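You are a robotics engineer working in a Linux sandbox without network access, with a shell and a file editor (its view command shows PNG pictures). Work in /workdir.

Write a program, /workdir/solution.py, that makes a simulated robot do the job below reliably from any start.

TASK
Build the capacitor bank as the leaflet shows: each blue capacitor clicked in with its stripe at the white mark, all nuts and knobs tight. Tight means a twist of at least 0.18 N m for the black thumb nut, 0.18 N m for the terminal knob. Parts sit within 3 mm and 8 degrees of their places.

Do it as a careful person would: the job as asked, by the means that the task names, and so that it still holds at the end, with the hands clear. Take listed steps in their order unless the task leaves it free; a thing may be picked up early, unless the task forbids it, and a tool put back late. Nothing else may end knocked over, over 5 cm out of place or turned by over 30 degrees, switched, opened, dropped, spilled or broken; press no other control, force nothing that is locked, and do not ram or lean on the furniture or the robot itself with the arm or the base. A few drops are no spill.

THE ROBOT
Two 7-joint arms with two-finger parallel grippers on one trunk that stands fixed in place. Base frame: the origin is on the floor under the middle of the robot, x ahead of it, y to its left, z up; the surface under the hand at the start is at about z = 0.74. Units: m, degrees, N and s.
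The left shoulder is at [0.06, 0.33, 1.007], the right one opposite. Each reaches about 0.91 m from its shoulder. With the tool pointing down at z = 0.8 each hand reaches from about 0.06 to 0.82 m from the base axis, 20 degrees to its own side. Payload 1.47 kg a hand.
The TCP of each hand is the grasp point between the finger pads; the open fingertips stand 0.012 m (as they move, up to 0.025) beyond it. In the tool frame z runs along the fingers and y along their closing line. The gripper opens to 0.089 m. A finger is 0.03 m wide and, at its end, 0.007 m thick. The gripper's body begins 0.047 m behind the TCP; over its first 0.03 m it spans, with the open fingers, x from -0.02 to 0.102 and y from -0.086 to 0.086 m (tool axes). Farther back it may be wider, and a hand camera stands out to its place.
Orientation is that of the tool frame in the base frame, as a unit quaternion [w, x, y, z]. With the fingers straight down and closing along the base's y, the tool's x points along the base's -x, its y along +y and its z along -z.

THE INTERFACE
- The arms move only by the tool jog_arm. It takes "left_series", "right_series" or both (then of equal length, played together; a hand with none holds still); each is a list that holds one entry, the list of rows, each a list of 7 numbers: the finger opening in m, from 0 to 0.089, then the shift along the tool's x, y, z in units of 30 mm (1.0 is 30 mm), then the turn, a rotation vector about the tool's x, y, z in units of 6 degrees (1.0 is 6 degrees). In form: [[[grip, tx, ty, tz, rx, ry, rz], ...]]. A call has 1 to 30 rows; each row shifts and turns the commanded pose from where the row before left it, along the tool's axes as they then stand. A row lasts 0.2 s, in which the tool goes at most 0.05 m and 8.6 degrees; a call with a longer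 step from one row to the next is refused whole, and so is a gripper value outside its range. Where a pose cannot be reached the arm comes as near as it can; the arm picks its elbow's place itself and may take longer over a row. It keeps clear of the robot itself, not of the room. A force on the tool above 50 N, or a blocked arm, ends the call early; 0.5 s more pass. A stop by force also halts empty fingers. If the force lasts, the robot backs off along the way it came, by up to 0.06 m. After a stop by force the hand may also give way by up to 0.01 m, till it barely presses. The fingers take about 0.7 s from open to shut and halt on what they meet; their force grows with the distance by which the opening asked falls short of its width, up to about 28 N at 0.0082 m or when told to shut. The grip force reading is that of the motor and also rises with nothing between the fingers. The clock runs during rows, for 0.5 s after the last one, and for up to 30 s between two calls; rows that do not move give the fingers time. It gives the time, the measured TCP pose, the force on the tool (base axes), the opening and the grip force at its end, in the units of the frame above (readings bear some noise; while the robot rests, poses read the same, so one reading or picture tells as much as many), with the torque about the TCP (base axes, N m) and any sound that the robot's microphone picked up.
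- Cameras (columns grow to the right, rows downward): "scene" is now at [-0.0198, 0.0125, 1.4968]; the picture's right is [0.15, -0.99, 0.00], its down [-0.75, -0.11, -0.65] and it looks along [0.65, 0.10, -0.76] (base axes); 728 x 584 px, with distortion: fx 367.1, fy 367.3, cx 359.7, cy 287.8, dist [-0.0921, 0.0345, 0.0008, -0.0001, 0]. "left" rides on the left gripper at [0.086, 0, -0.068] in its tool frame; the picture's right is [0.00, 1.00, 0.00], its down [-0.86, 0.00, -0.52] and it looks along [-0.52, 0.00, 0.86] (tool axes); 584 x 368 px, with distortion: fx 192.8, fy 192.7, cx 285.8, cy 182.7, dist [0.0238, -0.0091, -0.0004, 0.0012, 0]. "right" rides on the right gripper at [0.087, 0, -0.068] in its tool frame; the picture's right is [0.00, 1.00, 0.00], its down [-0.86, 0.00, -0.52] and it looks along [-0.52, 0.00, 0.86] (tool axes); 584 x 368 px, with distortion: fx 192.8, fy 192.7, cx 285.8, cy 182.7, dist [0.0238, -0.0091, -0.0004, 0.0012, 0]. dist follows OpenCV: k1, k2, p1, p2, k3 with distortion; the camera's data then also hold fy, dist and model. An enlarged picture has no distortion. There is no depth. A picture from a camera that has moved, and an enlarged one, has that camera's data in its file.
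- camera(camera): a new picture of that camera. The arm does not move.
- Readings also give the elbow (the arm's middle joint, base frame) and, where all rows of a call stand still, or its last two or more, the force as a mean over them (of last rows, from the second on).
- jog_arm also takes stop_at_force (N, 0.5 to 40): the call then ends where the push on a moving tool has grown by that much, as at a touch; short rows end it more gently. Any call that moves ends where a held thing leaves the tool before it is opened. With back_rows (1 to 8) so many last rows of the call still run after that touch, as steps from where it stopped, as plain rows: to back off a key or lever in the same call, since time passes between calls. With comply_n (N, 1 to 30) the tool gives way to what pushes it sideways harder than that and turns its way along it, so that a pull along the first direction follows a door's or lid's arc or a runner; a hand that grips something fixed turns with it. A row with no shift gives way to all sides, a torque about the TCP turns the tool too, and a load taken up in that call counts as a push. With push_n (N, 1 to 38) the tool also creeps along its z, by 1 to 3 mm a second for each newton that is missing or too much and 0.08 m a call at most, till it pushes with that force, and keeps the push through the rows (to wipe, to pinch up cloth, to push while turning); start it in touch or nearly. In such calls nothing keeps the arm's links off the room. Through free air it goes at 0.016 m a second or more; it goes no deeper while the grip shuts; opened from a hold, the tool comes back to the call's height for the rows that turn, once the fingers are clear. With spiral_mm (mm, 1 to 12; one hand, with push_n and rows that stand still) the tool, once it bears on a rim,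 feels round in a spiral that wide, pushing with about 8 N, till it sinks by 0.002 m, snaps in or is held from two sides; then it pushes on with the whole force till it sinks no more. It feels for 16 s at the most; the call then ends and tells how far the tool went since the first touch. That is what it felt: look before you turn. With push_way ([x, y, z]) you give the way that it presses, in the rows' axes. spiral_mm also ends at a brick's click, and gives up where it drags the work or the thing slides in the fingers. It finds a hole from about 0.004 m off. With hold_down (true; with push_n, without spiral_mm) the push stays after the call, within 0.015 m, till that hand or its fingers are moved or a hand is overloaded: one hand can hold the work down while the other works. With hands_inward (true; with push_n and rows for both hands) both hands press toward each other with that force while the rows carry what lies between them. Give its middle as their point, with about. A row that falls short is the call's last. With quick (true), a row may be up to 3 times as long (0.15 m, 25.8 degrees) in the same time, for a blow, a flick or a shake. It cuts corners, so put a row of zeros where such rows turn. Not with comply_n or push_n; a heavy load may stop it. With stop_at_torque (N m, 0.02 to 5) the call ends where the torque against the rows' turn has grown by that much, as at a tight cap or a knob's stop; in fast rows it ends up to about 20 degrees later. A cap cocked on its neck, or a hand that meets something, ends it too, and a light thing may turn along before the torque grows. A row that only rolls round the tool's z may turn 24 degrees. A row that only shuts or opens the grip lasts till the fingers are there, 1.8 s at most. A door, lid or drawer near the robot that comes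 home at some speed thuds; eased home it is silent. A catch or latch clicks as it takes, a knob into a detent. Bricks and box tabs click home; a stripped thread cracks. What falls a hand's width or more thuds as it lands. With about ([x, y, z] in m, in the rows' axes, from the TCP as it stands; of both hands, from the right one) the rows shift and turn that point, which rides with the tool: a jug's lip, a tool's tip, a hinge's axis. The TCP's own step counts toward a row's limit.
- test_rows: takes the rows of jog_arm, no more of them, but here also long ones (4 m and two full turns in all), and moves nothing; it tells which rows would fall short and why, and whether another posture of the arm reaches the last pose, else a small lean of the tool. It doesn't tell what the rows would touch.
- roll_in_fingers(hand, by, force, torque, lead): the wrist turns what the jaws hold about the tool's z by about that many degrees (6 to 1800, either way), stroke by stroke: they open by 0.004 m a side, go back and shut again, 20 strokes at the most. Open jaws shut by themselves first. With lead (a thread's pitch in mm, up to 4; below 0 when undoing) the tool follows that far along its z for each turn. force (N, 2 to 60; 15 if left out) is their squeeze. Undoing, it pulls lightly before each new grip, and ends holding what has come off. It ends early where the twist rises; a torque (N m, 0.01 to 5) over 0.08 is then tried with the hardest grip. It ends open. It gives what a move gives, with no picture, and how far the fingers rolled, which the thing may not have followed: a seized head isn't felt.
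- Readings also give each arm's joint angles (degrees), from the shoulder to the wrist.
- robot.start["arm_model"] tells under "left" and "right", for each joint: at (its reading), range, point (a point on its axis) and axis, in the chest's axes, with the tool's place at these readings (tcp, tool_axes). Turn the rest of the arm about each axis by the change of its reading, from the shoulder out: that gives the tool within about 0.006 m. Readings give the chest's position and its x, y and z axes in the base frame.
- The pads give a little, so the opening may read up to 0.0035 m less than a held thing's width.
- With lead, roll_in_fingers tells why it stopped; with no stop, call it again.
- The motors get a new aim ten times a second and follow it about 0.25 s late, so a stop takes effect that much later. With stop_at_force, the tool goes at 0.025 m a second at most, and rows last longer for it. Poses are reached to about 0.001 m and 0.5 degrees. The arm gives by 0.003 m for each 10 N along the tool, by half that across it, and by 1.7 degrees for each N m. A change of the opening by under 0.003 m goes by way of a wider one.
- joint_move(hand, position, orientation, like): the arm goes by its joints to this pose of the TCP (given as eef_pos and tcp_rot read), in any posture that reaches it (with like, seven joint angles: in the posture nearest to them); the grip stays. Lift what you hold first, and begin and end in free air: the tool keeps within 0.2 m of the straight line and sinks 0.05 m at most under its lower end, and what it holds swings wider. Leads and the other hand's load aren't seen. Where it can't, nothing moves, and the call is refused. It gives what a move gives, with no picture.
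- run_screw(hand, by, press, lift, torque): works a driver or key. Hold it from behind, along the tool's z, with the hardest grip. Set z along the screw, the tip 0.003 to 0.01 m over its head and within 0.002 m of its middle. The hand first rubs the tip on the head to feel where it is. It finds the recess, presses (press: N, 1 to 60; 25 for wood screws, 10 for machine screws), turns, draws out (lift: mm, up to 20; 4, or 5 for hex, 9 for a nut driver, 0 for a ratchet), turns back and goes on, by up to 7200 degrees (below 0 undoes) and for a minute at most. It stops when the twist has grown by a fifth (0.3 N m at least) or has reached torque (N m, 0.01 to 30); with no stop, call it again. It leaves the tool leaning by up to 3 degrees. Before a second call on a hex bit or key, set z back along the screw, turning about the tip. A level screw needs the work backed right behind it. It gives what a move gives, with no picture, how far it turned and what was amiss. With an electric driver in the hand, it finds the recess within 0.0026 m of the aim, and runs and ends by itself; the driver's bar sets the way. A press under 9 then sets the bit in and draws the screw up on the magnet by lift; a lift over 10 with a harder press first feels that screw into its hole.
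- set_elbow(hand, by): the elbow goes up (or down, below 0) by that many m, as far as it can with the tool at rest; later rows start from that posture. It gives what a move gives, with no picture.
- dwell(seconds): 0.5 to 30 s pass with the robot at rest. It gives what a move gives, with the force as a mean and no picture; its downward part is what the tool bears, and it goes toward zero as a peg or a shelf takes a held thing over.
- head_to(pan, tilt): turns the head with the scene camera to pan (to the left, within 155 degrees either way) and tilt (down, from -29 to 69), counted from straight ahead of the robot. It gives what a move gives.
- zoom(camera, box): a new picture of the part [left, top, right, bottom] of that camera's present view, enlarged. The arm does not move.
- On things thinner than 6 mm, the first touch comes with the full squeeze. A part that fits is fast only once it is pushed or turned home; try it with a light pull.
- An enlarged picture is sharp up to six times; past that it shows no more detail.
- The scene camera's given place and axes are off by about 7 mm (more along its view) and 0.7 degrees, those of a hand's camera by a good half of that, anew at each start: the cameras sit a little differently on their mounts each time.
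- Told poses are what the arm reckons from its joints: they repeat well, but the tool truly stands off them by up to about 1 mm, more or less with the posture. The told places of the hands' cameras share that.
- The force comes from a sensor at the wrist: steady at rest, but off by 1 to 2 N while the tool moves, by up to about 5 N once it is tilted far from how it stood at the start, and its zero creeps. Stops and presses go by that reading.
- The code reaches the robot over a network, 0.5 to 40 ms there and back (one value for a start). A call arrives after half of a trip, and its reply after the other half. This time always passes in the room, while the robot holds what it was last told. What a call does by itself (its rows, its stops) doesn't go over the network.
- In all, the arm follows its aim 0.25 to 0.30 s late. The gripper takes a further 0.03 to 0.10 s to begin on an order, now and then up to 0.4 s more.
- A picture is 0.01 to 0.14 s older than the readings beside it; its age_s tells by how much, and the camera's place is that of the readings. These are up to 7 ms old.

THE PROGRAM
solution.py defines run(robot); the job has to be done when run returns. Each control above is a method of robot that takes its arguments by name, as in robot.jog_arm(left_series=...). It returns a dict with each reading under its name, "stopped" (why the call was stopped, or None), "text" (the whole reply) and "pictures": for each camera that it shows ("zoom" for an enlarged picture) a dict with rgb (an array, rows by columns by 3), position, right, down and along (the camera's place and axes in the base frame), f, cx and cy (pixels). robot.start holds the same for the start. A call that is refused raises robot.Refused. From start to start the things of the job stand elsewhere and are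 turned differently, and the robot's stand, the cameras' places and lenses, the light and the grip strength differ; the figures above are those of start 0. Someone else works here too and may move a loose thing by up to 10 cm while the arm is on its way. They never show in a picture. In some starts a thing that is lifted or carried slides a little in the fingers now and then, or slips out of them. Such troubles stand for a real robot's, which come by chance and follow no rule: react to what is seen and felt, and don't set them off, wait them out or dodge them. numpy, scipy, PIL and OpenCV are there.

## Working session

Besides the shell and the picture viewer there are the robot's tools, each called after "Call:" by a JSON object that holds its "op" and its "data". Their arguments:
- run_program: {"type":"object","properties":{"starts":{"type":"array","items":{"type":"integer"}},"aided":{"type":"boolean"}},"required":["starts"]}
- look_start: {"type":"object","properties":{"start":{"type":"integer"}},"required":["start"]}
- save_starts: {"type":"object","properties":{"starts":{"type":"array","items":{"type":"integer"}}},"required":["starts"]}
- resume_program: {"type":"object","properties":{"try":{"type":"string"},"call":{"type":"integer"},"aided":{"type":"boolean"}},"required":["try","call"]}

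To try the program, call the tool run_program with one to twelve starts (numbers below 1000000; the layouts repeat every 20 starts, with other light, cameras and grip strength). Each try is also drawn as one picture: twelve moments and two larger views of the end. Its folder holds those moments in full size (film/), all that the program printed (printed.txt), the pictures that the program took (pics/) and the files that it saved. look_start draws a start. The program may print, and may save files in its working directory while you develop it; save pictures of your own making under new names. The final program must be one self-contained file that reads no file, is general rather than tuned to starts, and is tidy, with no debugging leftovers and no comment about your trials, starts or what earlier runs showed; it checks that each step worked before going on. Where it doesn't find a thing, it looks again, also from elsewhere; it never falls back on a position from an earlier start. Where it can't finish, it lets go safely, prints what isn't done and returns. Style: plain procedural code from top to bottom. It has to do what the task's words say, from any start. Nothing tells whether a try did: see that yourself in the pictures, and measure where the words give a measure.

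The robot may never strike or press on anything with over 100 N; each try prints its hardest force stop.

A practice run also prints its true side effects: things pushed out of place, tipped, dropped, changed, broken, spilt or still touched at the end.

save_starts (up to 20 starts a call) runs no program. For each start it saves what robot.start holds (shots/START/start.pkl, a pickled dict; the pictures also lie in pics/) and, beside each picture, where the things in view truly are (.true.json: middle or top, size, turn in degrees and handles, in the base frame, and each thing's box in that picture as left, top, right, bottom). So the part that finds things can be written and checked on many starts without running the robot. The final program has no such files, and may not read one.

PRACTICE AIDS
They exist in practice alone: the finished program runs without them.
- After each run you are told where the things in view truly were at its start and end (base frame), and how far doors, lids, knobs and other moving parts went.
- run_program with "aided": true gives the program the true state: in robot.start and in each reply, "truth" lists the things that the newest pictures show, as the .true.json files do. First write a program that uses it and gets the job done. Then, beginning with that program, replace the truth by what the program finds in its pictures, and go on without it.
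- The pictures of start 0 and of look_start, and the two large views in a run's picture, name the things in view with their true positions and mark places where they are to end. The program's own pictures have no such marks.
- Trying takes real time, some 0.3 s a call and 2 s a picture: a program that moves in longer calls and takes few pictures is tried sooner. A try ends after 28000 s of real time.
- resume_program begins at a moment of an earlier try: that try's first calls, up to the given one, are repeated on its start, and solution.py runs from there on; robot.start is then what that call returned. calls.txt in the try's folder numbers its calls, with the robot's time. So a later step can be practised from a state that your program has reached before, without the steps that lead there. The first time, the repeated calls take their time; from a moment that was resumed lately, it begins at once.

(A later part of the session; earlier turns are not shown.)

```bash
cd /workdir/dev; cat src/c_move.py; cat src/d_look.py
```

```text
# ---------------------------------------------------------------- moving the arms

ARMS = {hand: {"grip": 89.0, "held": None, "exact": False, "parked": False} for hand in SHOULDER}
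PARK = {"left": tool_pose((200, 720, 280), 70), "right": tool_pose((200, -720, 280), -70)}
OVER_ALL = 92


class Setback(Exception):
    """A step went wrong, and what is on the bench has to be looked at again."""


def call(control, **arguments):
    reply = getattr(WORLD["robot"], control)(**arguments)
    WORLD["readings"].update(reply)
    WORLD["heard"] += [line for line in reply["text"].splitlines() if line.startswith("heard")]
    return reply


def told(hand):
    w, x, y, z = WORLD["readings"][hand + "_tcp_rot"]
    return frame(Rotation.from_quat([x, y, z, w]).as_matrix(), np.array(WORLD["readings"][hand + "_eef_pos"]) * 1000 - BENCH)


def opening(hand):
    return WORLD["readings"][hand + "_gripper_width"] * 1000


def raised(at, height):
    return pose(z=height) @ at


def wrist_of(hand, tools):
    """How far out the wrist is against the arm's length, and the angle of the last joint."""
    wrist = tools[..., :3, 3] - 247 * tools[..., :3, 2] - SHOULDER[hand]
    radius = norm(wrist[..., :2], axis=-1)
    forearm = np.stack([wrist[..., 0], wrist[..., 1], -0.27 * radius], -1)
    hinge = np.cross(tools[..., :3, 2], forearm)
    turn = np.degrees(np.arctan2(-(tools[..., :3, 0] * hinge).sum(-1), (tools[..., :3, 1] * hinge).sum(-1)))
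    return np.where(radius > 190, np.hypot(radius - 76, wrist[..., 2]) - 630, np.inf), turn


def reachable(hand, tools, lift=0, spare=0):
    """Whether the hand gets to these tool poses, and to the same ones lifted."""
    beyond, turn = wrist_of(hand, tools)
    return (np.maximum(beyond, wrist_of(hand, raised(tools, lift))[0]) < -spare) & (abs(turn) < 158)


@functools.cache
def hand_points(width, pitch):
    """Points on the hand's surface and along its rims, in the tool frame."""
    solids = hand_solids(width)
    points = [skin(solids[:2] + solids[3:], 2 * pitch)[:, :3], skin(solids[2:3], 25)[:, :3]]
    for outline, z0, z1, _ in solids:
        for start, end in zip(outline, np.roll(outline, -1, 0)):
            rim = np.linspace(start, end, int(norm(end - start) / pitch) + 1, endpoint=False)
            points += [np.c_[rim, np.full(len(rim), z)] for z in (z0, z1)]
    return np.vstack(points)


def headroom(tools, points, heights):
    """The least height of these tool points over what is under them."""
    world = placed(tools, points)
    return (world[..., 2] - height_at(heights, world)).min(-1)


def rows_to(start, path, grip, pace):
    rows = []
    for goal in path:
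        whole = step_of(inv(start) @ goal)
        count = int(max(norm(whole[:3]) / pace, norm(whole[3:]) / 8.4)) + 1
        shares = motion(np.outer(np.arange(count + 1) / count, whole))
        for before, after in zip(shares, shares[1:]):
            step = step_of(inv(before) @ after)
            rows.append([float(value) for value in (grip / 1000, *step[:3] / 30, *step[3:] / 6)])
        start = goal
    return rows


def glide(hand, path, grip=None, pace=48, **options):
    """Moves the tool through these poses and tells why it stopped, if it did."""
    arm = ARMS[hand]
    arm["grip"], arm["parked"] = arm["grip"] if grip is None else float(np.clip(grip, 0, 89)), False
    rows, arm["aim"] = rows_to(arm["aim"], path, arm["grip"], pace), path[-1]
    for first in range(0, len(rows), 30):
        stopped = call("jog_arm", **{hand + "_series": [rows[first:first + 30]]}, **options)["stopped"]
        if stopped:
            break
    if stopped or "push_n" in options:
        arm["aim"], arm["exact"] = told(hand), False
    held = arm["held"]
    if held and ("left the tool" in (stopped or "") or opening(hand) < held["width"] - 5):
        arm["held"], WORLD["lost at"] = None, told(hand)[:3, 3]
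        raise Setback(f"the {held['kind']} slipped out")
    return stopped


def elbow_drift(hand):
    """How far the joints are from the posture with the elbow upright."""
    joints, tool = np.array(WORLD["readings"][hand + "_joint angles"]), told(hand)
    upright = -np.sign(SHOULDER[hand][1]) * direction(tool[:3, 3] - 247 * tool[:3, 2] - SHOULDER[hand])
    return np.array([joints[0] - upright, 0, joints[2], 0, 0, 0, 0])


def settle(hand):
    """In free air, makes the arm's own aim the same as the one noted here, and brings an empty arm's elbow upright."""
    arm = ARMS[hand]
    x, y, z, w = Rotation.from_matrix(arm["aim"][:3, :3]).as_quat()
    for _ in range(5):
        like = WORLD["readings"][hand + "_joint angles"] - np.clip(elbow_drift(hand), -30, 30) * (not arm["held"])
        call("joint_move", hand=hand, position=((arm["aim"][:3, 3] + BENCH) / 1000).tolist(),
             orientation=[float(value) for value in (w, x, y, z)], like=like.tolist())
        if arm["held"] or abs(elbow_drift(hand)).max() < 15:
            break
    arm["exact"] = True


def home_in(hand, goal):
    """Goes to a pose close by, then takes out the sideways error that the arm still tells."""
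    glide(hand, [goal])
    miss = (goal - told(hand))[:2, 3]
    if 0.35 < norm(miss) < 4:
        glide(hand, [pose(*miss) @ goal])
    return pose(*(ARMS[hand]["aim"] - goal)[:2, 3])


def route(hand, start, goal, points, heights, slope):
    """Poses from over start to over goal that keep the tool's points above the heights, or None."""
    leans = [step_of(inv(tool_pose((0, 0, 0), heading_of(end))) @ end)[3:] for end in (start, goal)]
    turn, ends = wrap(heading_of(goal) - heading_of(start)), (start[:2, 3], goal[:2, 3])
    joint = WORLD["readings"][hand + "_joint angles"][6] * np.sign(SHOULDER[hand][1])
    best = np.inf, None
    for pull, spin, timing in itertools.product((0, 0.2, 0.4), (turn, turn - np.copysign(360, turn)), range(4)):
        via = (1 - pull) * (ends[0] + ends[1]) / 2 + pull * SHOULDER[hand][:2]
        keys = [[(*via, 0.5)], [(*ends[0], 1), (*via, 1)], [(*via, 0), (*via, 1)], [(*via, 0), (*ends[1], 0)]][timing]
        keys = np.array([(*ends[0], 0), *keys, (*ends[1], 1)])
        swing = np.hypot(spin, norm(leans[1] - leans[0])) * 5.7
        lengths = np.maximum(norm(np.diff(keys[:, :2], axis=0), axis=1), swing * np.diff(keys[:, 2])) + 1e-6
        if lengths.sum() > best[0]:
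            continue
        along = np.linspace(0, lengths.sum(), 4 * int(lengths.sum() / 44 + 1) + 1)
        x, y, share = (np.interp(along, np.r_[0, lengths.cumsum()], keys[:, k]) for k in range(3))
        zero = np.zeros((len(along), 3))
        tools = (motion(np.c_[x, y, zero, heading_of(start) + spin * share]) @ tool_pose((0, 0, 0), 0)
                 @ motion(np.c_[zero, leans[0] + np.outer(share, leans[1] - leans[0])]))
        turns = np.unwrap(wrist_of(hand, raised(tools, start[2, 3]))[1], period=360)
        turns += 360 * round((joint - turns[0]) / 360)
        if abs(turns).max() > max(166, abs(turns[0]) + 3):
            continue
        need = -headroom(tools, points, heights)
        last = max(need[-1], goal[2, 3])
        need = np.max([np.pad(need, 3, "edge")[k:k + len(need)] for k in range(7)], axis=0)
        need[0], need[-1] = max(need[0], start[2, 3]), max(need[-1], last)
        need = np.minimum(np.maximum.accumulate(need), np.maximum.accumulate(need[::-1])[::-1])
        tools[:, 2, 3] = (need - slope * abs(along[:, None] - along)).max(1)
        cost = along[-1] + 4 * (tools[:, 2, 3].max() - max(start[2, 3], goal[2, 3]))
        if cost < best[0] and wrist_of(hand, tools)[0].max() < max(4, wrist_of(hand, start)[0]):
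            best = cost, [*tools[::4], raised(goal, last - goal[2, 3])]
    return best[1]


def way_to(hand, start, goal, held=None, grip=89):
    """An empty hand goes over everything; a held part is carried as low as is safe."""
    heights = height_map(THINGS, 9)
    if held:
        points = np.vstack([hand_points(round(held["width"]), 12), placed(held["grasp"], SKIN[held["kind"]][:, :3])])
        return route(hand, start, goal, points, heights + 17, 1.0)
    return route(hand, start, goal, hand_points(round(grip), 12), np.maximum(heights + 12, OVER_ALL), 0.4)


def rise(hand):
    """Lifts an empty hand straight out from among the things."""
    arm = ARMS[hand]
    lift = OVER_ALL - placed(arm["aim"], hand_points(round(arm["grip"]), 12))[:, 2].min()
    if lift > 1:
        glide(hand, [raised(arm["aim"], lift)])
    if not arm["exact"]:
        settle(hand)


def travel(hand, goal, grip=89):
    """Takes the hand to the goal, or to the lowest free place straight above it."""
    arm = ARMS[hand]
    if not arm["held"]:
        for other in ARMS:
            if other != hand and goal is not PARK[hand]:
                park(other)
        rise(hand)
    path = way_to(hand, arm["aim"], goal, arm["held"], grip)
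    if path is None:
        raise Setback(f"the {hand} hand has no free way")
    first = path[:1] * 2 * bool(path[0][2, 3] > arm["aim"][2, 3] + 3)
    last = path[-1:] * bool(path[-2][2, 3] > path[-1][2, 3] + 0.01)
    stopped = glide(hand, first + path[1:-1] + last, None if arm["held"] else grip)
    miss = step_of(inv(arm["aim"]) @ told(hand))
    if stopped or norm(miss[:3]) > 12 or norm(miss[3:]) > 4:
        arm["aim"], arm["exact"] = told(hand), False
        raise Setback(f"the {hand} hand did not get through: {stopped}")
    if not arm["exact"] or norm(miss[:3]) > 2.5 or norm(miss[3:]) > 1.2 or (not arm["held"] and abs(elbow_drift(hand)).max() > 15):
        settle(hand)


def park(hand):
    if not ARMS[hand]["parked"]:
        travel(hand, PARK[hand])
        ARMS[hand]["parked"] = True


def arm_agrees(hand, goals):
    """Asks the arm whether it can go on through these poses, by way of the ones between."""
    start, rows = ARMS[hand]["aim"], []
    for goal in goals:
        path = route(hand, start, goal, np.zeros((1, 3)), np.zeros(GRID_SHAPE, np.int16), 0.4)
        if path is None:
            return False
        for at in path[3:-1:3] + path[-1:]:
            step, start = step_of(inv(start) @ at), at
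            rows.append([float(value) for value in (0.08, *step[:3] / 30, *step[3:] / 6)])
    try:
        return not any("fall short" in key for key in call("test_rows", **{hand + "_series": [rows]}))
    except WORLD["robot"].Refused:
        return False


# ---------------------------------------------------------------- looking

LENS = {}


def camera_of(picture):
    axes = np.column_stack([picture[axis] for axis in ("right", "down", "along")])
    return frame(axes, np.array(picture["position"]) * 1000 - BENCH)


def hand_view(hand):
    lens = LENS[hand]
    return {"pose": told(hand) @ lens["mount"] @ lens["fix"], "f": lens["f"], "centre": lens["centre"]}


def look(hand, points=None, margin=8):
    """A view from a hand's camera, enlarged about these points if any are given."""
    size, held = LENS[hand]["size"], ARMS[hand]["held"]
    middle, half = size / 2, size / 2
    if points is not None:
        pixels, depth = project(hand_view(hand), points)
        half = size * np.clip(((np.ptp(pixels, axis=0) / 2 + margin * LENS[hand]["f"] / depth.min()) / size).max(), 0.1, 0.5)
        middle = np.clip((pixels.min(0) + pixels.max(0)) / 2, half, size - half)
    picture = call("zoom", camera=hand, box=[int(value) for value in (*(middle - half), *(middle + half))])["pictures"]["zoom"]
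    cover = [placed(told(hand), corners(solid)) for solid in hand_solids(opening(hand))[3:]]
    cover.append(placed(told(hand), corners(block(-22, 25, -86, 86, -62, -47, "black"))))
    if held:
        cover += hulls_of([{"kind": held["kind"], "pose": told(hand) @ held["grasp"]}])
    return new_view(picture["rgb"], camera_of(picture) @ LENS[hand]["fix"], picture["f"], (picture["cx"], picture["cy"]), cover)


def scene_view():
    for hand in ARMS:
        park(hand)
    width, height = LENS["scene"]["size"]
    boxes = [[int(left * width), int(0.2 * height), int((left + 0.51) * width), int(0.71 * height)] for left in (0, 0.49)]
    tiles = [call("zoom", camera="scene", box=box)["pictures"]["zoom"] for box in boxes]
    rgb, focal, centre = mosaic(tiles)
    return new_view(rgb, camera_of(tiles[0]) @ LENS["scene"]["fix"], focal, centre)


def nearest_hand(point):
    return min(ARMS, key=lambda hand: norm(point[:2] - SHOULDER[hand][:2]) + 40 * ARMS[hand]["parked"])


def bearing(hand, point):
    return direction(point - SHOULDER[hand])


def go_and_face(hand, point, heading=None, distance=195):
    """Takes the hand to where its camera sees the point from that far, as near that heading as it can."""
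    heading = heading_of(ARMS[hand]["aim"]) if heading is None else heading
    options = []
    for turn, tilt, off_axis in itertools.product(range(-180, 180, 20), (0, 20, 40, -20), (25, 5, -8)):
        sight = distance * np.array([-np.sin(np.radians(off_axis)), 0, np.cos(np.radians(off_axis))])
        tool = tool_pose(point, heading + turn, tilt) @ pose(*-(LENS[hand]["mount"][:3, 3] + sight))
        options.append((abs(turn) + 1.2 * abs(tilt) + 25 - off_axis, raised(tool, max(0, OVER_ALL + 20 - tool[2, 3]))))
    heights = height_map(THINGS, 20)
    for _, tool in sorted(options, key=lambda option: option[0]):
        if reachable(hand, tool, 10) and headroom(tool, hand_points(89, 12), heights) > 12:
            return travel(hand, tool)
    raise Setback(f"the {hand} camera can't get to see that place")


def set_board(at):
    WORLD["board"]["pose"] = pose(*at[:2, 3], 0, direction(at[:2, 0]))
    for thing in THINGS:
        if "seat" in thing:
            thing["pose"] = WORLD["board"]["pose"] @ thing["seat"]


def sight_board(view, search=True):
    """Measures the board anew, and tells whether this view showed it."""
    board = WORLD["board"]
    at, share, doubt = fit_edges("board", board["pose"], [view], height_map(THINGS), (3, 3, 0.7, 0.1, 0.1, 1.5))
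    if share < 0.4 and search:
        maps = evidence(view, "board", [thing for thing in things_but(board) if "seat" not in thing])
        before = board["pose"]
        set_board(search_pose("board", [before] * 6, [view], [maps], (25, 25, 0, 0, 0, 8))[0])
        if sight_board(view, False):
            return True
        set_board(before)
    if share < 0.4 or doubt[:2].max() > 1:
        return False
    set_board(at)
    return True


def calibrate():
    """Finds how the hand cameras sit on their mounts, from views of the board all round."""
    board, sightings = WORLD["board"], []
    for hand in ARMS:
        for turn, aside in ((-135, 95), (-45, -95), (45, 95), (135, -95)):
            heading = bearing(hand, board["pose"][:3, 3]) + turn
            go_and_face(hand, placed(pose(*board["pose"][:2, 3], 20, heading), [(0, aside, 0)])[0], heading, 235)
            view = look(hand)
            rough, _ = search_pose("board", [board["pose"]] * 4, [view], [evidence(view, "board", [])], (15, 15, 0, 0, 0, 3))
            heights = height_map([{"kind": "board", "pose": rough}])
            at, share, _ = fit_edges("board", rough, [view], heights, (5, 5, 8, 1, 1, 2), windows=(5, 3, 2, 1, 0.6, 0.5))
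            if share > 0.45:
                sightings.append((hand, view, at))
                set_board(at)
    if any(sum(seen == hand for seen, _, _ in sightings) < 2 for hand in ARMS):
        raise Setback("a hand camera did not find the board")
    marks = EDGES["board"][::12, :3]

    def misses(values):
        fixes = dict(zip(ARMS, motion(values[3:].reshape(2, 6))))
        truly = placed(pose(values[0], values[1], 0, values[2]), marks)
        out = [(project(dict(view, pose=view["pose"] @ fixes[hand]), truly)[0] - project(view, placed(at, marks))[0]).ravel()
               for hand, view, at in sightings]
        return np.concatenate(out + [values[3:] / np.tile([5, 5, 5, 0.5, 0.5, 0.5], 2)])

    first = np.r_[board["pose"][:2, 3], direction(board["pose"][:2, 0]), np.zeros(12)]
    solved = least_squares(misses, first, loss="soft_l1")
    if np.percentile(abs(solved.fun), 90) > 1.5:
        raise Setback("the views of the board do not agree")
    set_board(pose(solved.x[0], solved.x[1], 0, solved.x[2]))
    for hand, fix in zip(ARMS, motion(solved.x[3:].reshape(2, 6))):
        LENS[hand]["fix"] = LENS[hand]["fix"] @ fix


def get_bearings():
    """Finds everything on the bench and sets the cameras right by the board."""
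    for pan, tilt in ((0, 52), (0, 42), (20, 52), (-20, 52)):
        call("head_to", pan=pan, tilt=tilt)
        view = scene_view()
        if find_bench(view):
            break
    else:
        raise Setback("the board is not in sight")
    seen, _, _ = fit_edges("board", WORLD["board"]["pose"], [view], height_map(THINGS), (5, 5, 8, 0.6, 0.6, 2), windows=(5, 3, 2, 2))
    calibrate()
    measured = WORLD["board"]["pose"]
    correction = inv(view["pose"]) @ measured @ inv(seen) @ view["pose"]
    if norm(correction[:3, 3]) < 40:
        LENS["scene"]["fix"] = LENS["scene"]["fix"] @ correction
    view = scene_view()
    find_bench(view)
    if norm((WORLD["board"]["pose"] - measured)[:2, 3]) < 10:
        set_board(measured)
    discover(view)
    recheck(view)


def survey():
    """Looks over the whole bench for what has moved or is missing."""
    view, board = scene_view(), WORLD["board"]
    maps = evidence(view, "board", loose())
    at, share = search_pose("board", [board["pose"]] * 12, [view], [maps], (45, 45, 0, 0, 0, 10), rounds=18)
    if share > 0.3 and norm((at - board["pose"])[:2, 3]) > 12:
        set_board(at)
    recheck(view)
    discover(view)


def all_there():
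    return not any(missing(kind) for kind in STOCK)


def search_bench(thorough):
    """Looks for missing parts: where one was lost, from the head, then all round the board and over the bench."""
    def look_at(point, turn):
        hand = nearest_hand(point)
        go_and_face(hand, point, None if turn is None else bearing(hand, point) + turn, 230)
        view = look(hand)
        sight_board(view)
        recheck(view, 280)
        discover(view, 280)

    if "lost at" in WORLD:
        look_at(np.r_[WORLD.pop("lost at")[:2], 20], None)
    if not all_there():
        survey()
    board = WORLD["board"]["pose"]
    stops = [(point, turn) for point in placed(board, [(-70, 0, 20), (70, 0, 20)]) for turn in (0, 120, -120)]
    if thorough:
        stops += [(np.array([x, y, 0.0]), 0) for y in range(-500, 501, 200) for x in (350, 550, 750)]
    for point, turn in stops:
        if not all_there() and room_to_edge(point) > 0:
            with contextlib.suppress(Setback):
                look_at(point, turn)


def measure_upright(hand, thing, view):
    """Measures a part that should stand upright on the mat, and tells whether it does."""
    kind, others = thing["kind"], things_but(thing)
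    maps = [evidence(view, kind, others)]
    at, share = search_pose(kind, [thing["pose"]] * 3, [view], maps, (3, 3, 0, 0, 0, 60 if kind == "capacitor" else 4))
    if share < 0.5 or (kind in THREADED and search_pose(kind, [at @ pose(*MIDDLE[kind] * 2) @ FLIP], [view], maps, (2, 2, 0, 0, 0, 0))[1] > share):
        return False
    at, share, _ = fit_edges(kind, at, [view], height_map(others), (3, 3, 0.01, 0.01, 0.01, 0.01 if kind in ROUND else 3),
                             windows=(2 + SIZE[kind] / 20, 3, 2, 1, 0.6, 0.6))
    thing["pose"] = pose(*at[:2, 3], 0, direction(at[:2, 0]))
    return share > 0.45 and (kind != "capacitor" or read_stripe(hand, thing, view))


def read_stripe(hand, thing, view):
    """Finds a capacitor's turn by the white sector on its top, from other sides too if the top glares."""
    for turn in (None, 0, 110, -110):
        if turn is not None:
            go_and_face(hand, middle_of(thing), bearing(hand, middle_of(thing)) + turn)
            view = look(hand, corners_of(thing))
        at = fit_edges("capacitor", thing["pose"], [view], height_map(things_but(thing)), (1, 1, 0.01, 0.01, 0.01, 0.01))[0]
        at, contrast = turned_to_stripe(view, at)
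        if contrast > 0.15:
            thing["pose"] = turned_to_cross(view, at)
            return True
    return False


def measure_anyhow(hand, thing, view):
    """Measures a part that may lie in any way and on anything, from three sides. Tells whether it is there."""
    kind, others, views = thing["kind"], things_but(thing), [view]
    for turn in (110, -110):
        point = middle_of(thing)
        start = wrap(direction(views[0]["pose"][:2, 3] - point[:2]) - bearing(hand, point))
        go_and_face(hand, point, bearing(hand, point) + np.clip(wrap(start + turn), -150, 150))
        views.append(look(hand, corners_of(thing), 30))
        maps = [evidence(view, kind, others) for view in views]
        thing["pose"], share = search_pose(kind, [thing["pose"]] * 4 + seeds_at(kind, point, False), views, maps, (8, 8, 12, 15, 15, 15), False, 20)
    rivals = [thing["pose"] @ pose(*MIDDLE[kind]) @ motion([0, 0, 0, flip, 0, 0]) @ pose(yaw=yaw) @ pose(*-MIDDLE[kind])
              for flip in (0, 180) for yaw in range(0, 360, 45)]
    at, share = search_pose(kind, rivals, views, maps, (2, 2, 2, 6, 6, 8), False, 20)
    if placed(at, CORNERS[kind])[:, 2].min() < 2.5:
        at, share = search_pose(kind, [at], views, maps, (1, 1, 0, 3, 3, 3))
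    if kind == "strap" and lean_of(at) > 90:
        at = at @ motion([0, 0, 10, 180, 0, 0])
    thing["pose"] = at
    if lean_of(at) < 15:
        fine, fitting, _ = fit_edges(kind, at, views, height_map(others), (2, 2, 2, 4, 4, 0.01 if kind in ROUND else 3))
        if fitting > 0.4:
            flat = fine[2, 3] < 2 and lean_of(fine) < 4
            thing["pose"] = pose(*fine[:2, 3], 0, direction(fine[:2, 0])) if flat else fine
            if kind == "capacitor":
                read_stripe(hand, thing, views[-1])
    return share > 0.3


def inspect(hand, thing, heading=None):
    """Goes over a loose part and measures it. Tells whether it is still there."""
    point = middle_of(thing)
    go_and_face(hand, point, heading)
    view = look(hand)
    sight_board(view, False)
    if recheck(view, 280):
        discover(view, 280)
    if any(other is thing for other in THINGS):
        view = look(hand, corners_of(thing), 20)
        if lean_of(thing["pose"]) < 10 and on_mat(thing) and measure_upright(hand, thing, view) or measure_anyhow(hand, thing, view):
            if thing["kind"] == "snubber" and lean_of(thing["pose"]) < 10:
                thing["pose"] = turned_to_label(view, thing["pose"])
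            return True
    forget(thing)
    MIRAGES.append((thing["kind"], point))
    return False


def measure_held(hand):
    """Measures how the held part sits in the fingers, where it may have slid. Tells whether it could."""
    held, tool = ARMS[hand]["held"], told(hand)
    kind, at = held["kind"], told(hand) @ held["grasp"]
    view = look(hand, np.vstack([placed(raised(at, slide), CORNERS[kind]) for slide in (0, -12)]), 3)
    view["open"][:] = 1
    doubt = (1.5, 1, 3, 0.2, 1.5, 0.01 if kind in ROUND else 1.5)
    flat, best = np.zeros(GRID_SHAPE, np.int16), (None, 0, None)
    for pitch, slide in itertools.product((0, 5, -5), (0, 3, 6, 9, 12, 15, 18, -3)):
        start = tool @ motion([0, 0, slide, 0, pitch, 0]) @ held["grasp"]
        best = max(best, fit_edges(kind, start, [view], flat, doubt, tool[:3, :3], (2, 1, 0.6, 0.6)), key=lambda fit: fit[1])
        if best[1] > 0.75 or (slide == -3 and best[1] > 0.5):
            break
    if best[1] < 0.35:
        return False
    held["grasp"] = inv(tool) @ (turned_to_cross(view, best[0]) if kind == "capacitor" else best[0])
    return True
```

```bash
cd /workdir/dev; cat src/e_work.py
```

```text
# ---------------------------------------------------------------- planning grasps

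STEPS = ([("capacitor", pose(x, y, 14)) for x, y in CUPS] + [("strap", pose(0, 27, 64))]
         + [("nut", pose(x, 27, 74)) for x in (-92, 92)]
         + [("red bar", pose(-43, -67, 34, 180)), ("blue bar", pose(43, -67, 34)), ("snubber", pose(0, -67, 15)),
            ("red knob", pose(-43, -67, 39)), ("blue knob", pose(43, -67, 39))])

# How each kind is put in. The fingers take it this far along its x, with their tips this far above
# its underside, at this width. Its underside can first touch at "entry" and goes down to "rest".
BAR = {"along": 55, "tips": 1.6, "width": 21, "entry": 48.2, "rest": 34, "slack": 1.6, "force": 5}
KNOB = {"along": 0, "tips": 7.5, "width": 26, "entry": 48.2, "rest": 45.8, "slack": 1.2, "force": 3, "rolling tips": 12.5}
FITTING = {
    "capacitor": {"along": 0, "tips": 12, "width": 35, "entry": 24, "rest": 14, "slack": 2.5, "force": 14},
    "strap": {"along": 0, "tips": 2, "width": 40, "entry": 82.5, "rest": 64, "slack": 2.5, "force": 5},
    "nut": {"along": 0, "tips": 2, "width": 26, "entry": 82.5, "rest": 79.6, "slack": 1.4, "force": 3, "rolling tips": 3},
    "snubber": {"along": 0, "tips": 10, "width": 26, "entry": 25.2, "rest": 15, "slack": 2.5, "force": 5},
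    "red bar": BAR, "blue bar": BAR, "red knob": KNOB, "blue knob": KNOB,
}
TORQUE = 0.3


def patch(xs, ys, zs):
    return np.array(list(itertools.product(xs, ys, zs)), float)


# Other ways to hold a part: the axis to close along, the width, the points that the pads may bear
# on, how many of them they must, and the points that the fingers have to miss.
NOTHING = np.zeros((0, 3))
BAR_PINCHES = [(1, 21, np.vstack([patch(range(36, 70, 3), [0], [2]), patch([68], [0], range(5, 22, 3))]), 6, NOTHING),
               (0, 4.5, patch([67.7], range(-8, 9, 4), range(10, 33, 4)), 8, patch([67.7], range(-11, 12, 2), [0, 5])),
               (2, 4, patch(range(4, 50, 5), range(-8, 9, 4), [2]), 10, patch([65, 70], range(-11, 12, 2), [2]))]
KNOB_PINCHES = [(1, 26, patch([0], [0], np.arange(10, 22, 1.5)), 4, NOTHING)]
PINCHES = {
    "capacitor": [(1, 35, patch([0], [0], range(3, 48, 3)), 4, NOTHING)],
    "strap": [(1, 40, patch(range(-12, 13, 6), [0], (3, 5, 7)), 10, NOTHING)],
    "nut": [(1, 26, patch([0], [0], np.arange(6, 14.1, 1)), 5, NOTHING)],
    "snubber": [(1, 26, patch(range(-12, 13, 6), [0], range(5, 32, 5)), 8, NOTHING),
                (0, 46, patch([0], range(-10, 11, 2), [*range(3, 21, 2), 27, 29, 31]), 5, patch([0], range(-9, 10, 2), [23.5])),
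                (2, 34, patch(range(-12, 13, 6), range(-10, 11, 4), [17]), 8, NOTHING)],
    "red bar": BAR_PINCHES, "blue bar": BAR_PINCHES, "red knob": KNOB_PINCHES, "blue knob": KNOB_PINCHES,
}


def fitting_grip(kind, spin, tips="tips"):
    """The tool's pose on an upright part that is to be put in."""
    fitting = FITTING[kind]
    return tool_pose((fitting["along"], 0, fitting[tips] + tip_reach(fitting["width"])), spin)


def fitting_options(kind, seat):
    """The grips, the part's poses at rest that go with them, and their costs."""
    spins = range(0, 360, 20) if kind in THREADED else (0, 180, 12, -12, 168, -168, 24, -24) if kind in ROUND else (0, 180)
    turns = range(0, 360, 30) if kind in THREADED else (0, 180) if kind == "strap" else (0,)
    rest = raised(seat, FITTING[kind]["rest"] - seat[2, 3])
    pairs = list(itertools.product(spins, turns))
    costs = [3 * abs((spin + 90) % 180 - 90) * (kind == "capacitor") + 60 * ("bar" in kind and spin == 0) for spin, _ in pairs]
    return (np.array([fitting_grip(kind, spin) for spin, _ in pairs]),
            np.array([rest @ pose(yaw=turn) for _, turn in pairs]), np.array(costs))


def direct_plan(thing, seat):
    """The hand, the grip and the rest on the board with which a part goes straight in, or None."""
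    kind, width = thing["kind"], FITTING[thing["kind"]]["width"]
    if lean_of(thing["pose"]) > 8:
        return None
    grips, rests, costs = fitting_options(kind, seat)
    picks, places, options = thing["pose"] @ grips, WORLD["board"]["pose"] @ rests @ grips, []
    for hand in ARMS:
        turns = wrist_of(hand, picks)[1], wrist_of(hand, places)[1]
        total = costs + 0.5 * abs(turns[0] - turns[1]) + 0.3 * abs(turns[1]) + 0.1 * abs(turns[0]) + 25 * ARMS[hand]["parked"]
        options += [(total[k], hand, k) for k in np.flatnonzero(reachable(hand, picks, 80) & reachable(hand, places, 50))]
    near, wide = height_map(things_but(thing), 1), height_map(things_but(thing), 3 if on_mat(thing) else 1)
    for _, hand, k in sorted(options):
        if (headroom(picks[k], hand_points(width + (14 if on_mat(thing) else 8), 4), wide) > 0.5
                and headroom(places[k], hand_points(width + 8, 4), near) > 0.5):
            return hand, grips[k], rests[k]
    return None


@functools.cache
def pinch_grips(kind, number):
    """All sound tool poses of a pinch, in the part's frame, with their costs."""
    axis, width, bearing_points, least, forbidden = PINCHES[kind][number]
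    axes = np.eye(3)[:, [(axis + 2) % 3, axis, (axis + 1) % 3]]
    tip = tip_reach(width)
    turns = [motion([0, 0, 0, 0, angle, 0]) @ pose(yaw=flip) for angle in range(0, 360, 10) for flip in (0, 180)]
    shifts = [pose(x, 0, depth - tip) for x in range(-21, 22, 3) for depth in (*np.arange(-14, 15, 2), 18, 22, 27, 33)]
    grips = (frame(axes, bearing_points.mean(0)) @ np.array(turns)[:, None] @ np.array(shifts)).reshape(-1, 4, 4)
    on, off, whole = (placed(inv(grips), points) for points in (bearing_points, forbidden, SKIN[kind][::3, :3]))
    touching = (abs(on[..., 0]) < 13.5) & (on[..., 2] < tip - 1) & (on[..., 2] > tip - 37)
    good = ((touching.sum(1) >= least) & (whole[..., 2].min(1) > -42)
            & ~((abs(off[..., 0]) < 17) & (off[..., 2] < tip + 2)).any(1))
    depth = np.where(touching, np.minimum(tip - on[..., 2], 15 - abs(on[..., 0])), 0).max(1)
    costs = 90 * least / np.clip(touching.sum(1), 1, 3 * least) + 4 * np.maximum(9 - depth, 0)
    return grips[good], costs[good]


def tilt_cost(tilts):
    return np.where((tilts > -36) & (tilts < 64), np.where(tilts < 0, -0.8, 0.5) * tilts, np.inf)


def shifting_options(thing):
    """Ways to take a part as it lies and to set it down as near upright as may be, the best first.

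    Each is the hand, the width, the grip in the part's frame, and the tool's tilt and height at setting down.
    """
    kind, at, options = thing["kind"], thing["pose"], []
    level = direction(at[2, :2]) if lean_of(at) > 1 else 0
    spins = [pose(yaw=level + turn) for turn in range(0, 180, 15)] if kind in ROUND else [np.eye(4)]
    rests = {(0, 0, 1): 0, (0, 0, -1): 500}
    rests.update({(1, 0, 0): 250, (-1, 0, 0): 250} if kind in ROUND else {(0, 1, 0): 250, (0, -1, 0): 250})
    for (number, (axis, width, *_)), spin in itertools.product(enumerate(PINCHES[kind]), spins):
        slant = abs(np.degrees(np.arcsin(np.clip((at @ spin)[2, axis], -1, 1))))
        if slant > 32:
            continue
        grips, costs = pinch_grips(kind, number)
        rim = np.vstack([corners(solid) for solid in hand_solids(width + 4)])
        picks = at @ spin @ grips
        costs = costs + 2 * slant + tilt_cost(np.degrees(np.arctan2(picks[:, 2, 0], -picks[:, 2, 2])))
        keep = np.isfinite(costs) & (picks[:, 2, :3] @ rim.T + picks[:, 2, 3:] > 0.8).all(1)
        grips, costs, picks = grips[keep], costs[keep], picks[keep]
        for up, rank in rests.items():
            if up[axis] or (up[2] < 0 and "bar" in kind):
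                continue
            ups = np.array(up) @ grips[:, :3, :3]
            tilts = np.degrees(np.arctan2(ups[:, 0], -ups[:, 2]))
            heights = grips[:, :3, 3] @ up - (CORNERS[kind] @ up).min()
            for hand in ARMS:
                total = costs + rank + tilt_cost(tilts) + 0.15 * abs(wrist_of(hand, picks)[1]) + 40 * ARMS[hand]["parked"]
                good = np.isfinite(total) & ((ups @ rim.T).min(1) + heights > 1.5) & reachable(hand, picks, 85)
                options += [(total[k], hand, width, spin @ grips[k], tilts[k], heights[k]) for k in np.flatnonzero(good)]
    return [option[1:] for option in sorted(options, key=lambda option: option[0])]


def free_places(hand, held, tilt, height, start, seat, reserved):
    """Tool poses that set the held part down on free mat, from where it is best taken on."""
    kind, heights = held["kind"], height_map(THINGS + reserved, 6)
    room = cv2.distanceTransform((heights == 0).astype(np.uint8), cv2.DIST_L2, 3)
    spots = [(x, y) for x in range(200, 760, 25) for y in range(-600, 601, 25) if room_to_edge((x, y)) > 45 + 0.4 * SIZE[kind]]
    tools = (np.array([pose(*spot) for spot in spots])[:, None]
             @ np.array([tool_pose((0, 0, height), heading, tilt) for heading in range(0, 360, 20)])).reshape(-1, 4, 4)
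    tools = tools[reachable(hand, tools, 85, 10)]
    parts = tools @ held["grasp"]
    footprints = placed(parts, CORNERS[kind][::1 + 3 * (kind in ROUND)])
    gaps = np.minimum(height_at(room, footprints).min(1), height_at(room, parts[:, :3, 3]))
    beyond, turns = wrist_of(hand, tools)
    costs = (norm(tools[:, :2, 3] - start[:2, 3], axis=1) + 0.5 * abs(turns - wrist_of(hand, start)[1])
             + abs(turns) * abs(tilt) / 40 + 4 * np.maximum(55 - gaps, 0))
    if lean_of(parts[0]) > 10:
        costs += 3 * np.maximum(beyond + 130, 0) + 3 * np.maximum(110 - gaps, 0) + 1.5 * abs(turns)
    elif seat is not None:
        grips, rests, _ = fitting_options(kind, seat)
        places, onward = WORLD["goal"] @ rests @ grips, np.zeros(len(tools), bool)
        for taker in ARMS:
            for grip in np.unique(grips[reachable(taker, places, 50)], axis=0)[::1 + 3 * (kind in THREADED)]:
                onward |= reachable(taker, parts @ grip, 80, 15)
        costs += 600 * ~onward + 0.5 * norm(parts[:, :2, 3] - places[0, :2, 3], axis=1)
    for k in np.argsort(costs + 1e4 * (gaps < 10))[:300]:
        if (gaps[k] >= 10 and headroom(tools[k], hand_points(round(held["width"]) + 16, 6), heights) > 0
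                and not height_at(heights, placed(parts[k], SKIN[kind][:, :3])).any()
                and min(map(room_to_edge, footprints[k])) > 30):
            yield tools[k]


# ---------------------------------------------------------------- handling parts

def reach_for(hand, thing, pick, width, spare):
    """Comes straight down over a part, with the fingers opened by spare beyond its width."""
    travel(hand, pick, width + spare)
    lowest = placed(pick, hand_points(round(width), 12))[:, 2].min()
    above = corners_of(thing)[:, 2].max() + 6 - lowest
    if on_mat(thing) and ARMS[hand]["aim"][2, 3] > pick[2, 3] + above:
        glide(hand, [raised(pick, above)])
    if glide(hand, [pick], stop_at_force=5) and told(hand)[2, 3] > pick[2, 3] + 2:
        raise Setback(f"a finger met something by the {thing['kind']}")


def take(hand, thing, grip, width, spare):
    arm = ARMS[hand]
    reach_for(hand, thing, thing["pose"] @ grip, width, spare)
    glide(hand, [arm["aim"]], 0)
    if not width - 5 < opening(hand) < width + 4:
        glide(hand, [arm["aim"]], max(width, opening(hand)) + spare)
        raise Setback(f"the fingers did not get the {thing['kind']}")
    grasp = inv(told(hand)) @ thing["pose"]
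    grasp[1] = inv(grip)[1]
    forget(thing)
    arm["held"] = {"kind": thing["kind"], "grasp": motion(step_of(grasp)), "width": width}


def let_go(hand, spare):
    arm = ARMS[hand]
    held, arm["held"] = arm["held"], None
    THINGS.append({"kind": held["kind"], "pose": told(hand) @ held["grasp"]})
    if spare:
        glide(hand, [arm["aim"]], held["width"] + spare)
    return THINGS[-1]


def set_down(hand, place):
    travel(hand, place)
    glide(hand, [raised(place, -3)], stop_at_force=2.5)
    thing = let_go(hand, 16)
    thing["pose"] = raised(thing["pose"], -corners_of(thing)[:, 2].min())
    rise(hand)


def put_back(hand):
    """Sets down what the hand still holds, on the nearest free mat."""
    held, tool = ARMS[hand]["held"], ARMS[hand]["aim"]
    tilt = np.degrees(np.arctan2(tool[2, 0], -tool[2, 2]))
    height = -placed(tool_pose((0, 0, 0), 0, tilt) @ held["grasp"], CORNERS[held["kind"]])[:, 2].min()
    for place in itertools.islice(free_places(hand, held, tilt, height, tool, None, []), 10):
        if way_to(hand, tool, place, held):
            return set_down(hand, place)
    glide(hand, [raised(tool, height - tool[2, 3] - 3)], stop_at_force=2.5)
    let_go(hand, 8)


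def shift(thing, seat, reserved=()):
    """Moves a measured part to free mat and turns it upright, or as near as one grip allows."""
    others, tried = things_but(thing), 0
    options = shifting_options(thing)
    for spare, margin in ((16, 3), (9, 1), (6, 0)):
        heights = height_map(others, margin)
        for hand, width, grip, tilt, height in options[:6000]:
            pick = thing["pose"] @ grip
            if headroom(pick, hand_points(round(width + spare), 4), heights) < 0.5:
                continue
            held = {"kind": thing["kind"], "grasp": inv(grip), "width": width}
            forget(thing)
            places = list(itertools.islice(free_places(hand, held, tilt, height, pick, seat, list(reserved)), 3))
            places = [place for place in places if way_to(hand, pick, place, held)]
            THINGS.append(thing)
            for place in places[:2]:
                if arm_agrees(hand, [raised(pick, 60), pick, raised(place, 60), place]):
                    take(hand, thing, grip, width, spare)
                    return set_down(hand, place)
            tried += 1
            if tried > 25:
                break
    raise Setback(f"no grip frees the {thing['kind']}")


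def underside(hand):
    return (told(hand) @ ARMS[hand]["held"]["grasp"])[2, 3]


def clicked():
    sounds = [sound for line in WORLD["heard"] for sound in line.replace(",", " ").split() if sound in ("snap", "pop")]
    return sounds[-1:] == ["snap"]


def put_in(hand, rest):
    """Carries the held part to its rest on the board and lowers it there. It stays in the fingers."""
    arm, held = ARMS[hand], ARMS[hand]["held"]
    kind, fitting = held["kind"], FITTING[held["kind"]]
    travel(hand, WORLD["board"]["pose"] @ rest @ inv(held["grasp"]))
    for attempt in range(4):
        if not measure_held(hand):
            glide(hand, [arm["aim"]])
            raise Setback(f"the {kind} sits badly in the fingers")
        if not sight_board(look(hand)):
            raise Setback("the board is not where it was")
        goal = WORLD["board"]["pose"] @ rest @ inv(held["grasp"])
        if lean_of(goal) < 168 or norm((goal - arm["aim"])[:2, 3]) > 15:
            raise Setback(f"the {kind} or the board has shifted too far")
        entry = raised(goal, fitting["entry"] - fitting["rest"] + 3)
        if arm["aim"][2, 3] > entry[2, 3] + 25:
            glide(hand, [raised(goal, arm["aim"][2, 3] - goal[2, 3])])
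        offset = home_in(hand, entry)
        WORLD["heard"].clear()
        glide(hand, [offset @ raised(goal, -2 - 0.3 * fitting["force"])], stop_at_force=fitting["force"])
        if not clicked() and underside(hand) > fitting["rest"] + fitting["slack"]:
            measure_held(hand)
        if attempt and not clicked() and underside(hand) > fitting["rest"] + fitting["slack"]:
            glide(hand, [arm["aim"]] * 3, push_n=8, spiral_mm=3)
        down = underside(hand) < fitting["rest"] + fitting["slack"]
        if kind == "capacitor" and not clicked() and underside(hand) < fitting["entry"] - 1:
            glide(hand, [arm["aim"]] * 6, push_n=18)
        if clicked() if kind == "capacitor" else down:
            return
        glide(hand, [raised(arm["aim"], fitting["entry"] + 8 - underside(hand))])
    raise Setback(f"the {kind} does not go in")


def measure_seated(hand, thing):
    """The part's step from its seat, as the hand's camera sees it now, or None if it isn't there."""
    kind, expected = thing["kind"], WORLD["board"]["pose"] @ thing["seat"]
    view = look(hand, np.vstack([placed(raised(expected, lift), CORNERS[kind]) for lift in (0, 6)]))
    heights = height_map([other for other in things_but(thing) if corners_of(other)[:, 2].min() > expected[2, 3]])
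    doubt = (1, 1, 3, 1, 1, 0.01) if kind in ROUND else (1.5, 1.5, 2, 2, 2, 2)
    at, share, _ = max((fit_edges(kind, raised(expected, lift), [view], heights, doubt, windows=(3, 2, 1, 0.6, 0.6))
                        for lift in (0, 3, 6)), key=lambda fit: fit[1])
    if kind == "capacitor":
        turned, contrast = turned_to_stripe(view, at)
        at = turned_to_cross(view, turned if contrast > 0.15 else at)
    return step_of(inv(expected) @ at) if share > 0.35 else None


def check_seated(hand, thing, heading=None):
    """Looks at a part on the board and returns its step from its seat. One that isn't there counts as loose again."""
    for turn in (0, 90, -90):
        go_and_face(hand, middle_of(thing), (heading_of(ARMS[hand]["aim"]) if heading is None else heading) + turn, 175)
        step = measure_seated(hand, thing) if sight_board(look(hand)) else None
        if step is not None and norm(step[:2]) < 2.5 and step[2] < 3 + 6 * (thing["kind"] in THREADED) and norm(step[3:]) < 6:
            return step
    del thing["seat"]
    raise Setback(f"the {thing['kind']} does not sit right")


def screw_down(hand, thing):
    """Rolls the nut or knob between the fingers down its stud until it is tight."""
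    arm, kind = ARMS[hand], thing["kind"]
    for _ in range(5):
        stopped = call("roll_in_fingers", hand=hand, by=1800, lead=1, torque=TORQUE)["stopped"]
        arm["aim"], arm["exact"], arm["grip"] = told(hand), False, opening(hand)
        step = None if stopped else measure_seated(hand, thing)
        if step is None:
            break
        home_in(hand, pose(*(thing["pose"] @ motion(step))[:3, 3]) @ fitting_grip(kind, heading_of(arm["aim"]), "rolling tips"))
    rise(hand)
    thing["done"] = check_seated(hand, thing)[2] < 3 and bool(stopped)


def screw_on(thing):
    """Goes back to a nut or knob that is on its stud but not tight."""
    kind, width = thing["kind"], FITTING[thing["kind"]]["width"]
    grips = np.array([fitting_grip(kind, heading, "rolling tips") for heading in range(0, 360, 20)])
    heights, at = height_map(things_but(thing), 1), pose(*thing["pose"][:3, 3])
    options = [(abs(wrist_of(hand, at @ grip)[1]) + 50 * ARMS[hand]["parked"], hand, grip) for hand in ARMS for grip in grips
               if reachable(hand, at @ grip, 50) and headroom(at @ grip, hand_points(width + 10, 4), heights) > 0]
    if not options:
        raise Setback(f"the {kind} is out of reach")
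    _, hand, grip = min(options, key=lambda option: option[0])
    step = check_seated(hand, thing, heading_of(grip))
    reach_for(hand, thing, pose(*(thing["pose"] @ motion(step))[:3, 3]) @ grip, width, 10)
    screw_down(hand, thing)


def fit_part(thing, plan, seat):
    """Takes a measured part, puts it in, and checks that it sits."""
    (hand, grip, rest), kind = plan, thing["kind"]
    take(hand, thing, grip, FITTING[kind]["width"], 14 if on_mat(thing) else 8)
    put_in(hand, rest)
    thing = let_go(hand, None if kind in THREADED else 8)
    thing["seat"] = raised(rest, seat[2, 3] - rest[2, 3])
    set_board(WORLD["board"]["pose"])
    if kind in THREADED:
        return screw_down(hand, thing)
    rise(hand)
    check_seated(hand, thing)
    if kind == "capacitor" and not clicked():
        del thing["seat"]
        raise Setback("the capacitor came out again")
    thing["done"] = True


# ---------------------------------------------------------------- bringing the board within reach

def open_steps():
    taken = [(thing["kind"], thing["seat"][:3, 3]) for thing in THINGS if thing.get("done")]
    return [(kind, seat) for kind, seat in STEPS if not any(kind == other and norm(seat[:3, 3] - at) < 1 for other, at in taken)]


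def in_the_way(start, goal):
    """The loose parts that the board would meet on sliding from start to goal."""
    rim = corners(SOLIDS["board"][0])
    swept = cv2.convexHull(np.vstack([placed(start, rim), placed(goal, rim)])[:, :2].astype(np.float32))
    if norm((goal - start)[:2, 3]) < 1:
        return []
    return [thing for thing in loose() if any(cv2.pointPolygonTest(swept, (float(x), float(y)), True) > -7
                                              for x, y, _ in placed(thing["pose"], SKIN[thing["kind"]][::4, :3]))]


def board_goal(spare):
    """The place for the board from which every open step can be done, for the least extra work."""
    now = WORLD["board"]["pose"]
    shifts = sorted(itertools.product(range(-180, 41, 10), range(-140, 141, 10)), key=norm)
    goals = np.array([pose(*shift) for shift in shifts]) @ now
    costs = norm(shifts, axis=1) + 2 * np.maximum(norm(shifts, axis=1) - 45, 0) + 20 * np.any(shifts, axis=1)
    leaflet = height_map([thing for thing in THINGS if thing["kind"] == "leaflet"], 8)
    sweep = np.array([[135 * np.cos(a), 135 * np.sin(a), -47] for a in np.arange(0, 6.28, 0.15)])
    for kind, seat in open_steps():
        grips, rests, _ = fitting_options(kind, seat)
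        count = 12 if kind in THREADED else 4 if kind != "capacitor" else 2
        places = goals[:, None] @ (rests @ grips)[:count]
        takers = {hand: reachable(hand, places, 50, spare).any(1) for hand in ARMS}
        direct = [takers[hand] for hand in ARMS for thing in loose(kind)
                  if norm(middle_of(thing)[:2] - SHOULDER[hand][:2]) < 685 or hand == nearest_hand(middle_of(thing))]
        costs += np.where(np.any(list(takers.values()), axis=0), 70 * ~np.any(direct, axis=0), np.inf)
        if kind in THREADED:
            costs[headroom(goals @ seat @ fitting_grip(kind, 0, "rolling tips"), sweep, leaflet) < 0] = np.inf
    rims = placed(goals, corners(SOLIDS["board"][0])[:4])
    costs[height_at(leaflet, rims).any(1) & np.any(shifts, axis=1)] = np.inf
    best = np.inf, now
    for k in np.argsort(costs):
        if costs[k] < best[0] and min(map(room_to_edge, rims[k])) > 15:
            best = min(best, (costs[k] + 70 * len(in_the_way(now, goals[k])), goals[k]), key=lambda option: option[0])
    return best[1]


def slide_board(goal):
    """Slides the board over the mat by an empty cup and its mark."""
    now, filled = WORLD["board"]["pose"], [tuple(thing["seat"][:2, 3]) for thing in THINGS if "seat" in thing]
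    grips = [tool_pose((x, y - 2.3, 16 + tip_reach(47.6)), spin) for x, y in CUPS if (x, y) not in filled for spin in (0, 180)]
    heights = height_map(things_but(WORLD["board"]), 2)
    options = [(3 * abs(grip[0, 3]) + abs(grip[1, 3]) + 0.1 * abs(wrist_of(hand, now @ grip)[1]), hand, grip)
               for hand in ARMS for grip in grips if reachable(hand, np.array([now, goal]) @ grip, 80).all()
               and headroom(np.array([now, goal]) @ grip, hand_points(58, 4), heights).min() > 0]
    if not options:
        raise Setback("the board is out of reach")
    _, hand, grip = min(options, key=lambda option: option[0])
    travel(hand, now @ grip, 58)
    if not sight_board(look(hand)):
        raise Setback("the board is not where it was")
    pick = WORLD["board"]["pose"] @ grip
    offset = home_in(hand, raised(pick, 12))
    if not glide(hand, [offset @ pick], stop_at_force=5):
        glide(hand, [ARMS[hand]["aim"]], 0)
        if abs(opening(hand) - 47) < 4:
            glide(hand, [offset @ goal @ grip], stop_at_force=18)
            set_board(told(hand) @ inv(grip))
    glide(hand, [ARMS[hand]["aim"]], 56)
    rise(hand)
    if not sight_board(look(hand)):
        raise Setback("the board is not where it was slid")


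def place_board():
    """Slides the board to where the hands can work on it, if it isn't there; parts in its way are moved first."""
    if np.allclose(board_goal(2), WORLD["board"]["pose"]):
        WORLD["goal"] = WORLD["board"]["pose"]
        return
    goal = WORLD["goal"] = board_goal(10)
    for _ in range(8):
        now = WORLD["board"]["pose"]
        blocking = in_the_way(now, goal)
        if not blocking:
            return slide_board(goal)
        if inspect(nearest_hand(middle_of(blocking[0])), blocking[0]) and any(thing is blocking[0] for thing in in_the_way(now, goal)):
            seat = next(seat for kind, seat in open_steps() if kind == blocking[0]["kind"])
            shift(blocking[0], seat, [{"kind": "board", "pose": at} for at in (goal, (now + goal) / 2)])
        if not all_there():
            raise Setback("a part has moved")
    raise Setback("the board's way is not free")


# ---------------------------------------------------------------- the job

def next_part(kind, seat):
    """The loose part to deal with next: one that lies on the board, else the nearest of the kind."""
    target = (WORLD["board"]["pose"] @ seat)[:3, 3]
    on_board = [thing for thing in loose() if over_board(middle_of(thing))]
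    return min(on_board or loose(kind), key=lambda thing: norm(middle_of(thing) - target), default=None)


def work_on(kind, seat):
    """Does one piece of work towards a step: looks for its part, moves or turns it, or puts it in."""
    for thing in THINGS:
        if "seat" in thing and not thing.get("done") and thing["kind"] in THREADED:
            return screw_on(thing)
    thing = next_part(kind, seat)
    if thing is None:
        return search_bench(True)
    if thing["kind"] != kind:
        seat = next(seat for other, seat in open_steps() if other == thing["kind"])
    plan = direct_plan(thing, seat)
    hand, heading = (plan[0], heading_of(thing["pose"] @ plan[1])) if plan else (nearest_hand(middle_of(thing)), None)
    if not inspect(hand, thing, heading) or not all_there() and not WORLD["searched"]:
        return
    plan = direct_plan(thing, seat) if thing["kind"] == kind else None
    if plan:
        fit_part(thing, plan, seat)
    else:
        shift(thing, seat)


def free_hands():
    for hand, arm in ARMS.items():
        if arm["held"]:
            with contextlib.suppress(Setback):
                put_back(hand)
        if not arm["held"]:
            rise(hand)


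def build():
    rounds, left = 0, len(STEPS)
    while open_steps():
        rounds, left = (0 if len(open_steps()) < left else rounds + 1), min(left, len(open_steps()))
        if rounds > 20:
            return
        try:
            free_hands()
            if not all_there() and not WORLD["searched"]:
                search_bench(False)
            WORLD["searched"] = not all_there()
            if WORLD.get("goal") is None or norm((WORLD["goal"] - WORLD["board"]["pose"])[:2, 3]) > 8:
                place_board()
            work_on(*open_steps()[0])
        except (Setback, WORLD["robot"].Refused) as setback:
            print(f"Setback: {setback}")
            WORLD["searched"] = False


def run(robot):
    WORLD.update(robot=robot, readings=dict(robot.start), heard=[], searched=False)
    for name, picture in robot.start["pictures"].items():
        LENS[name] = {"fix": np.eye(4), "f": picture["f"], "centre": np.array([picture["cx"], picture["cy"]]),
                      "size": np.array(picture["rgb"].shape[1::-1])}
    for hand, arm in ARMS.items():
        arm["aim"] = told(hand)
        LENS[hand]["mount"] = inv(told(hand)) @ camera_of(robot.start["pictures"][hand])
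    for _ in range(3):
        try:
            get_bearings()
        except (Setback, robot.Refused) as setback:
            print(f"Setback: {setback}")
        else:
            build()
            break
    with contextlib.suppress(Setback, robot.Refused):
        free_hands()
        for hand in ARMS:
            park(hand)
    undone = [kind for kind, _ in open_steps()]
    print("Not done: " + ", ".join(undone) if undone else "The capacitor bank is built.")
```

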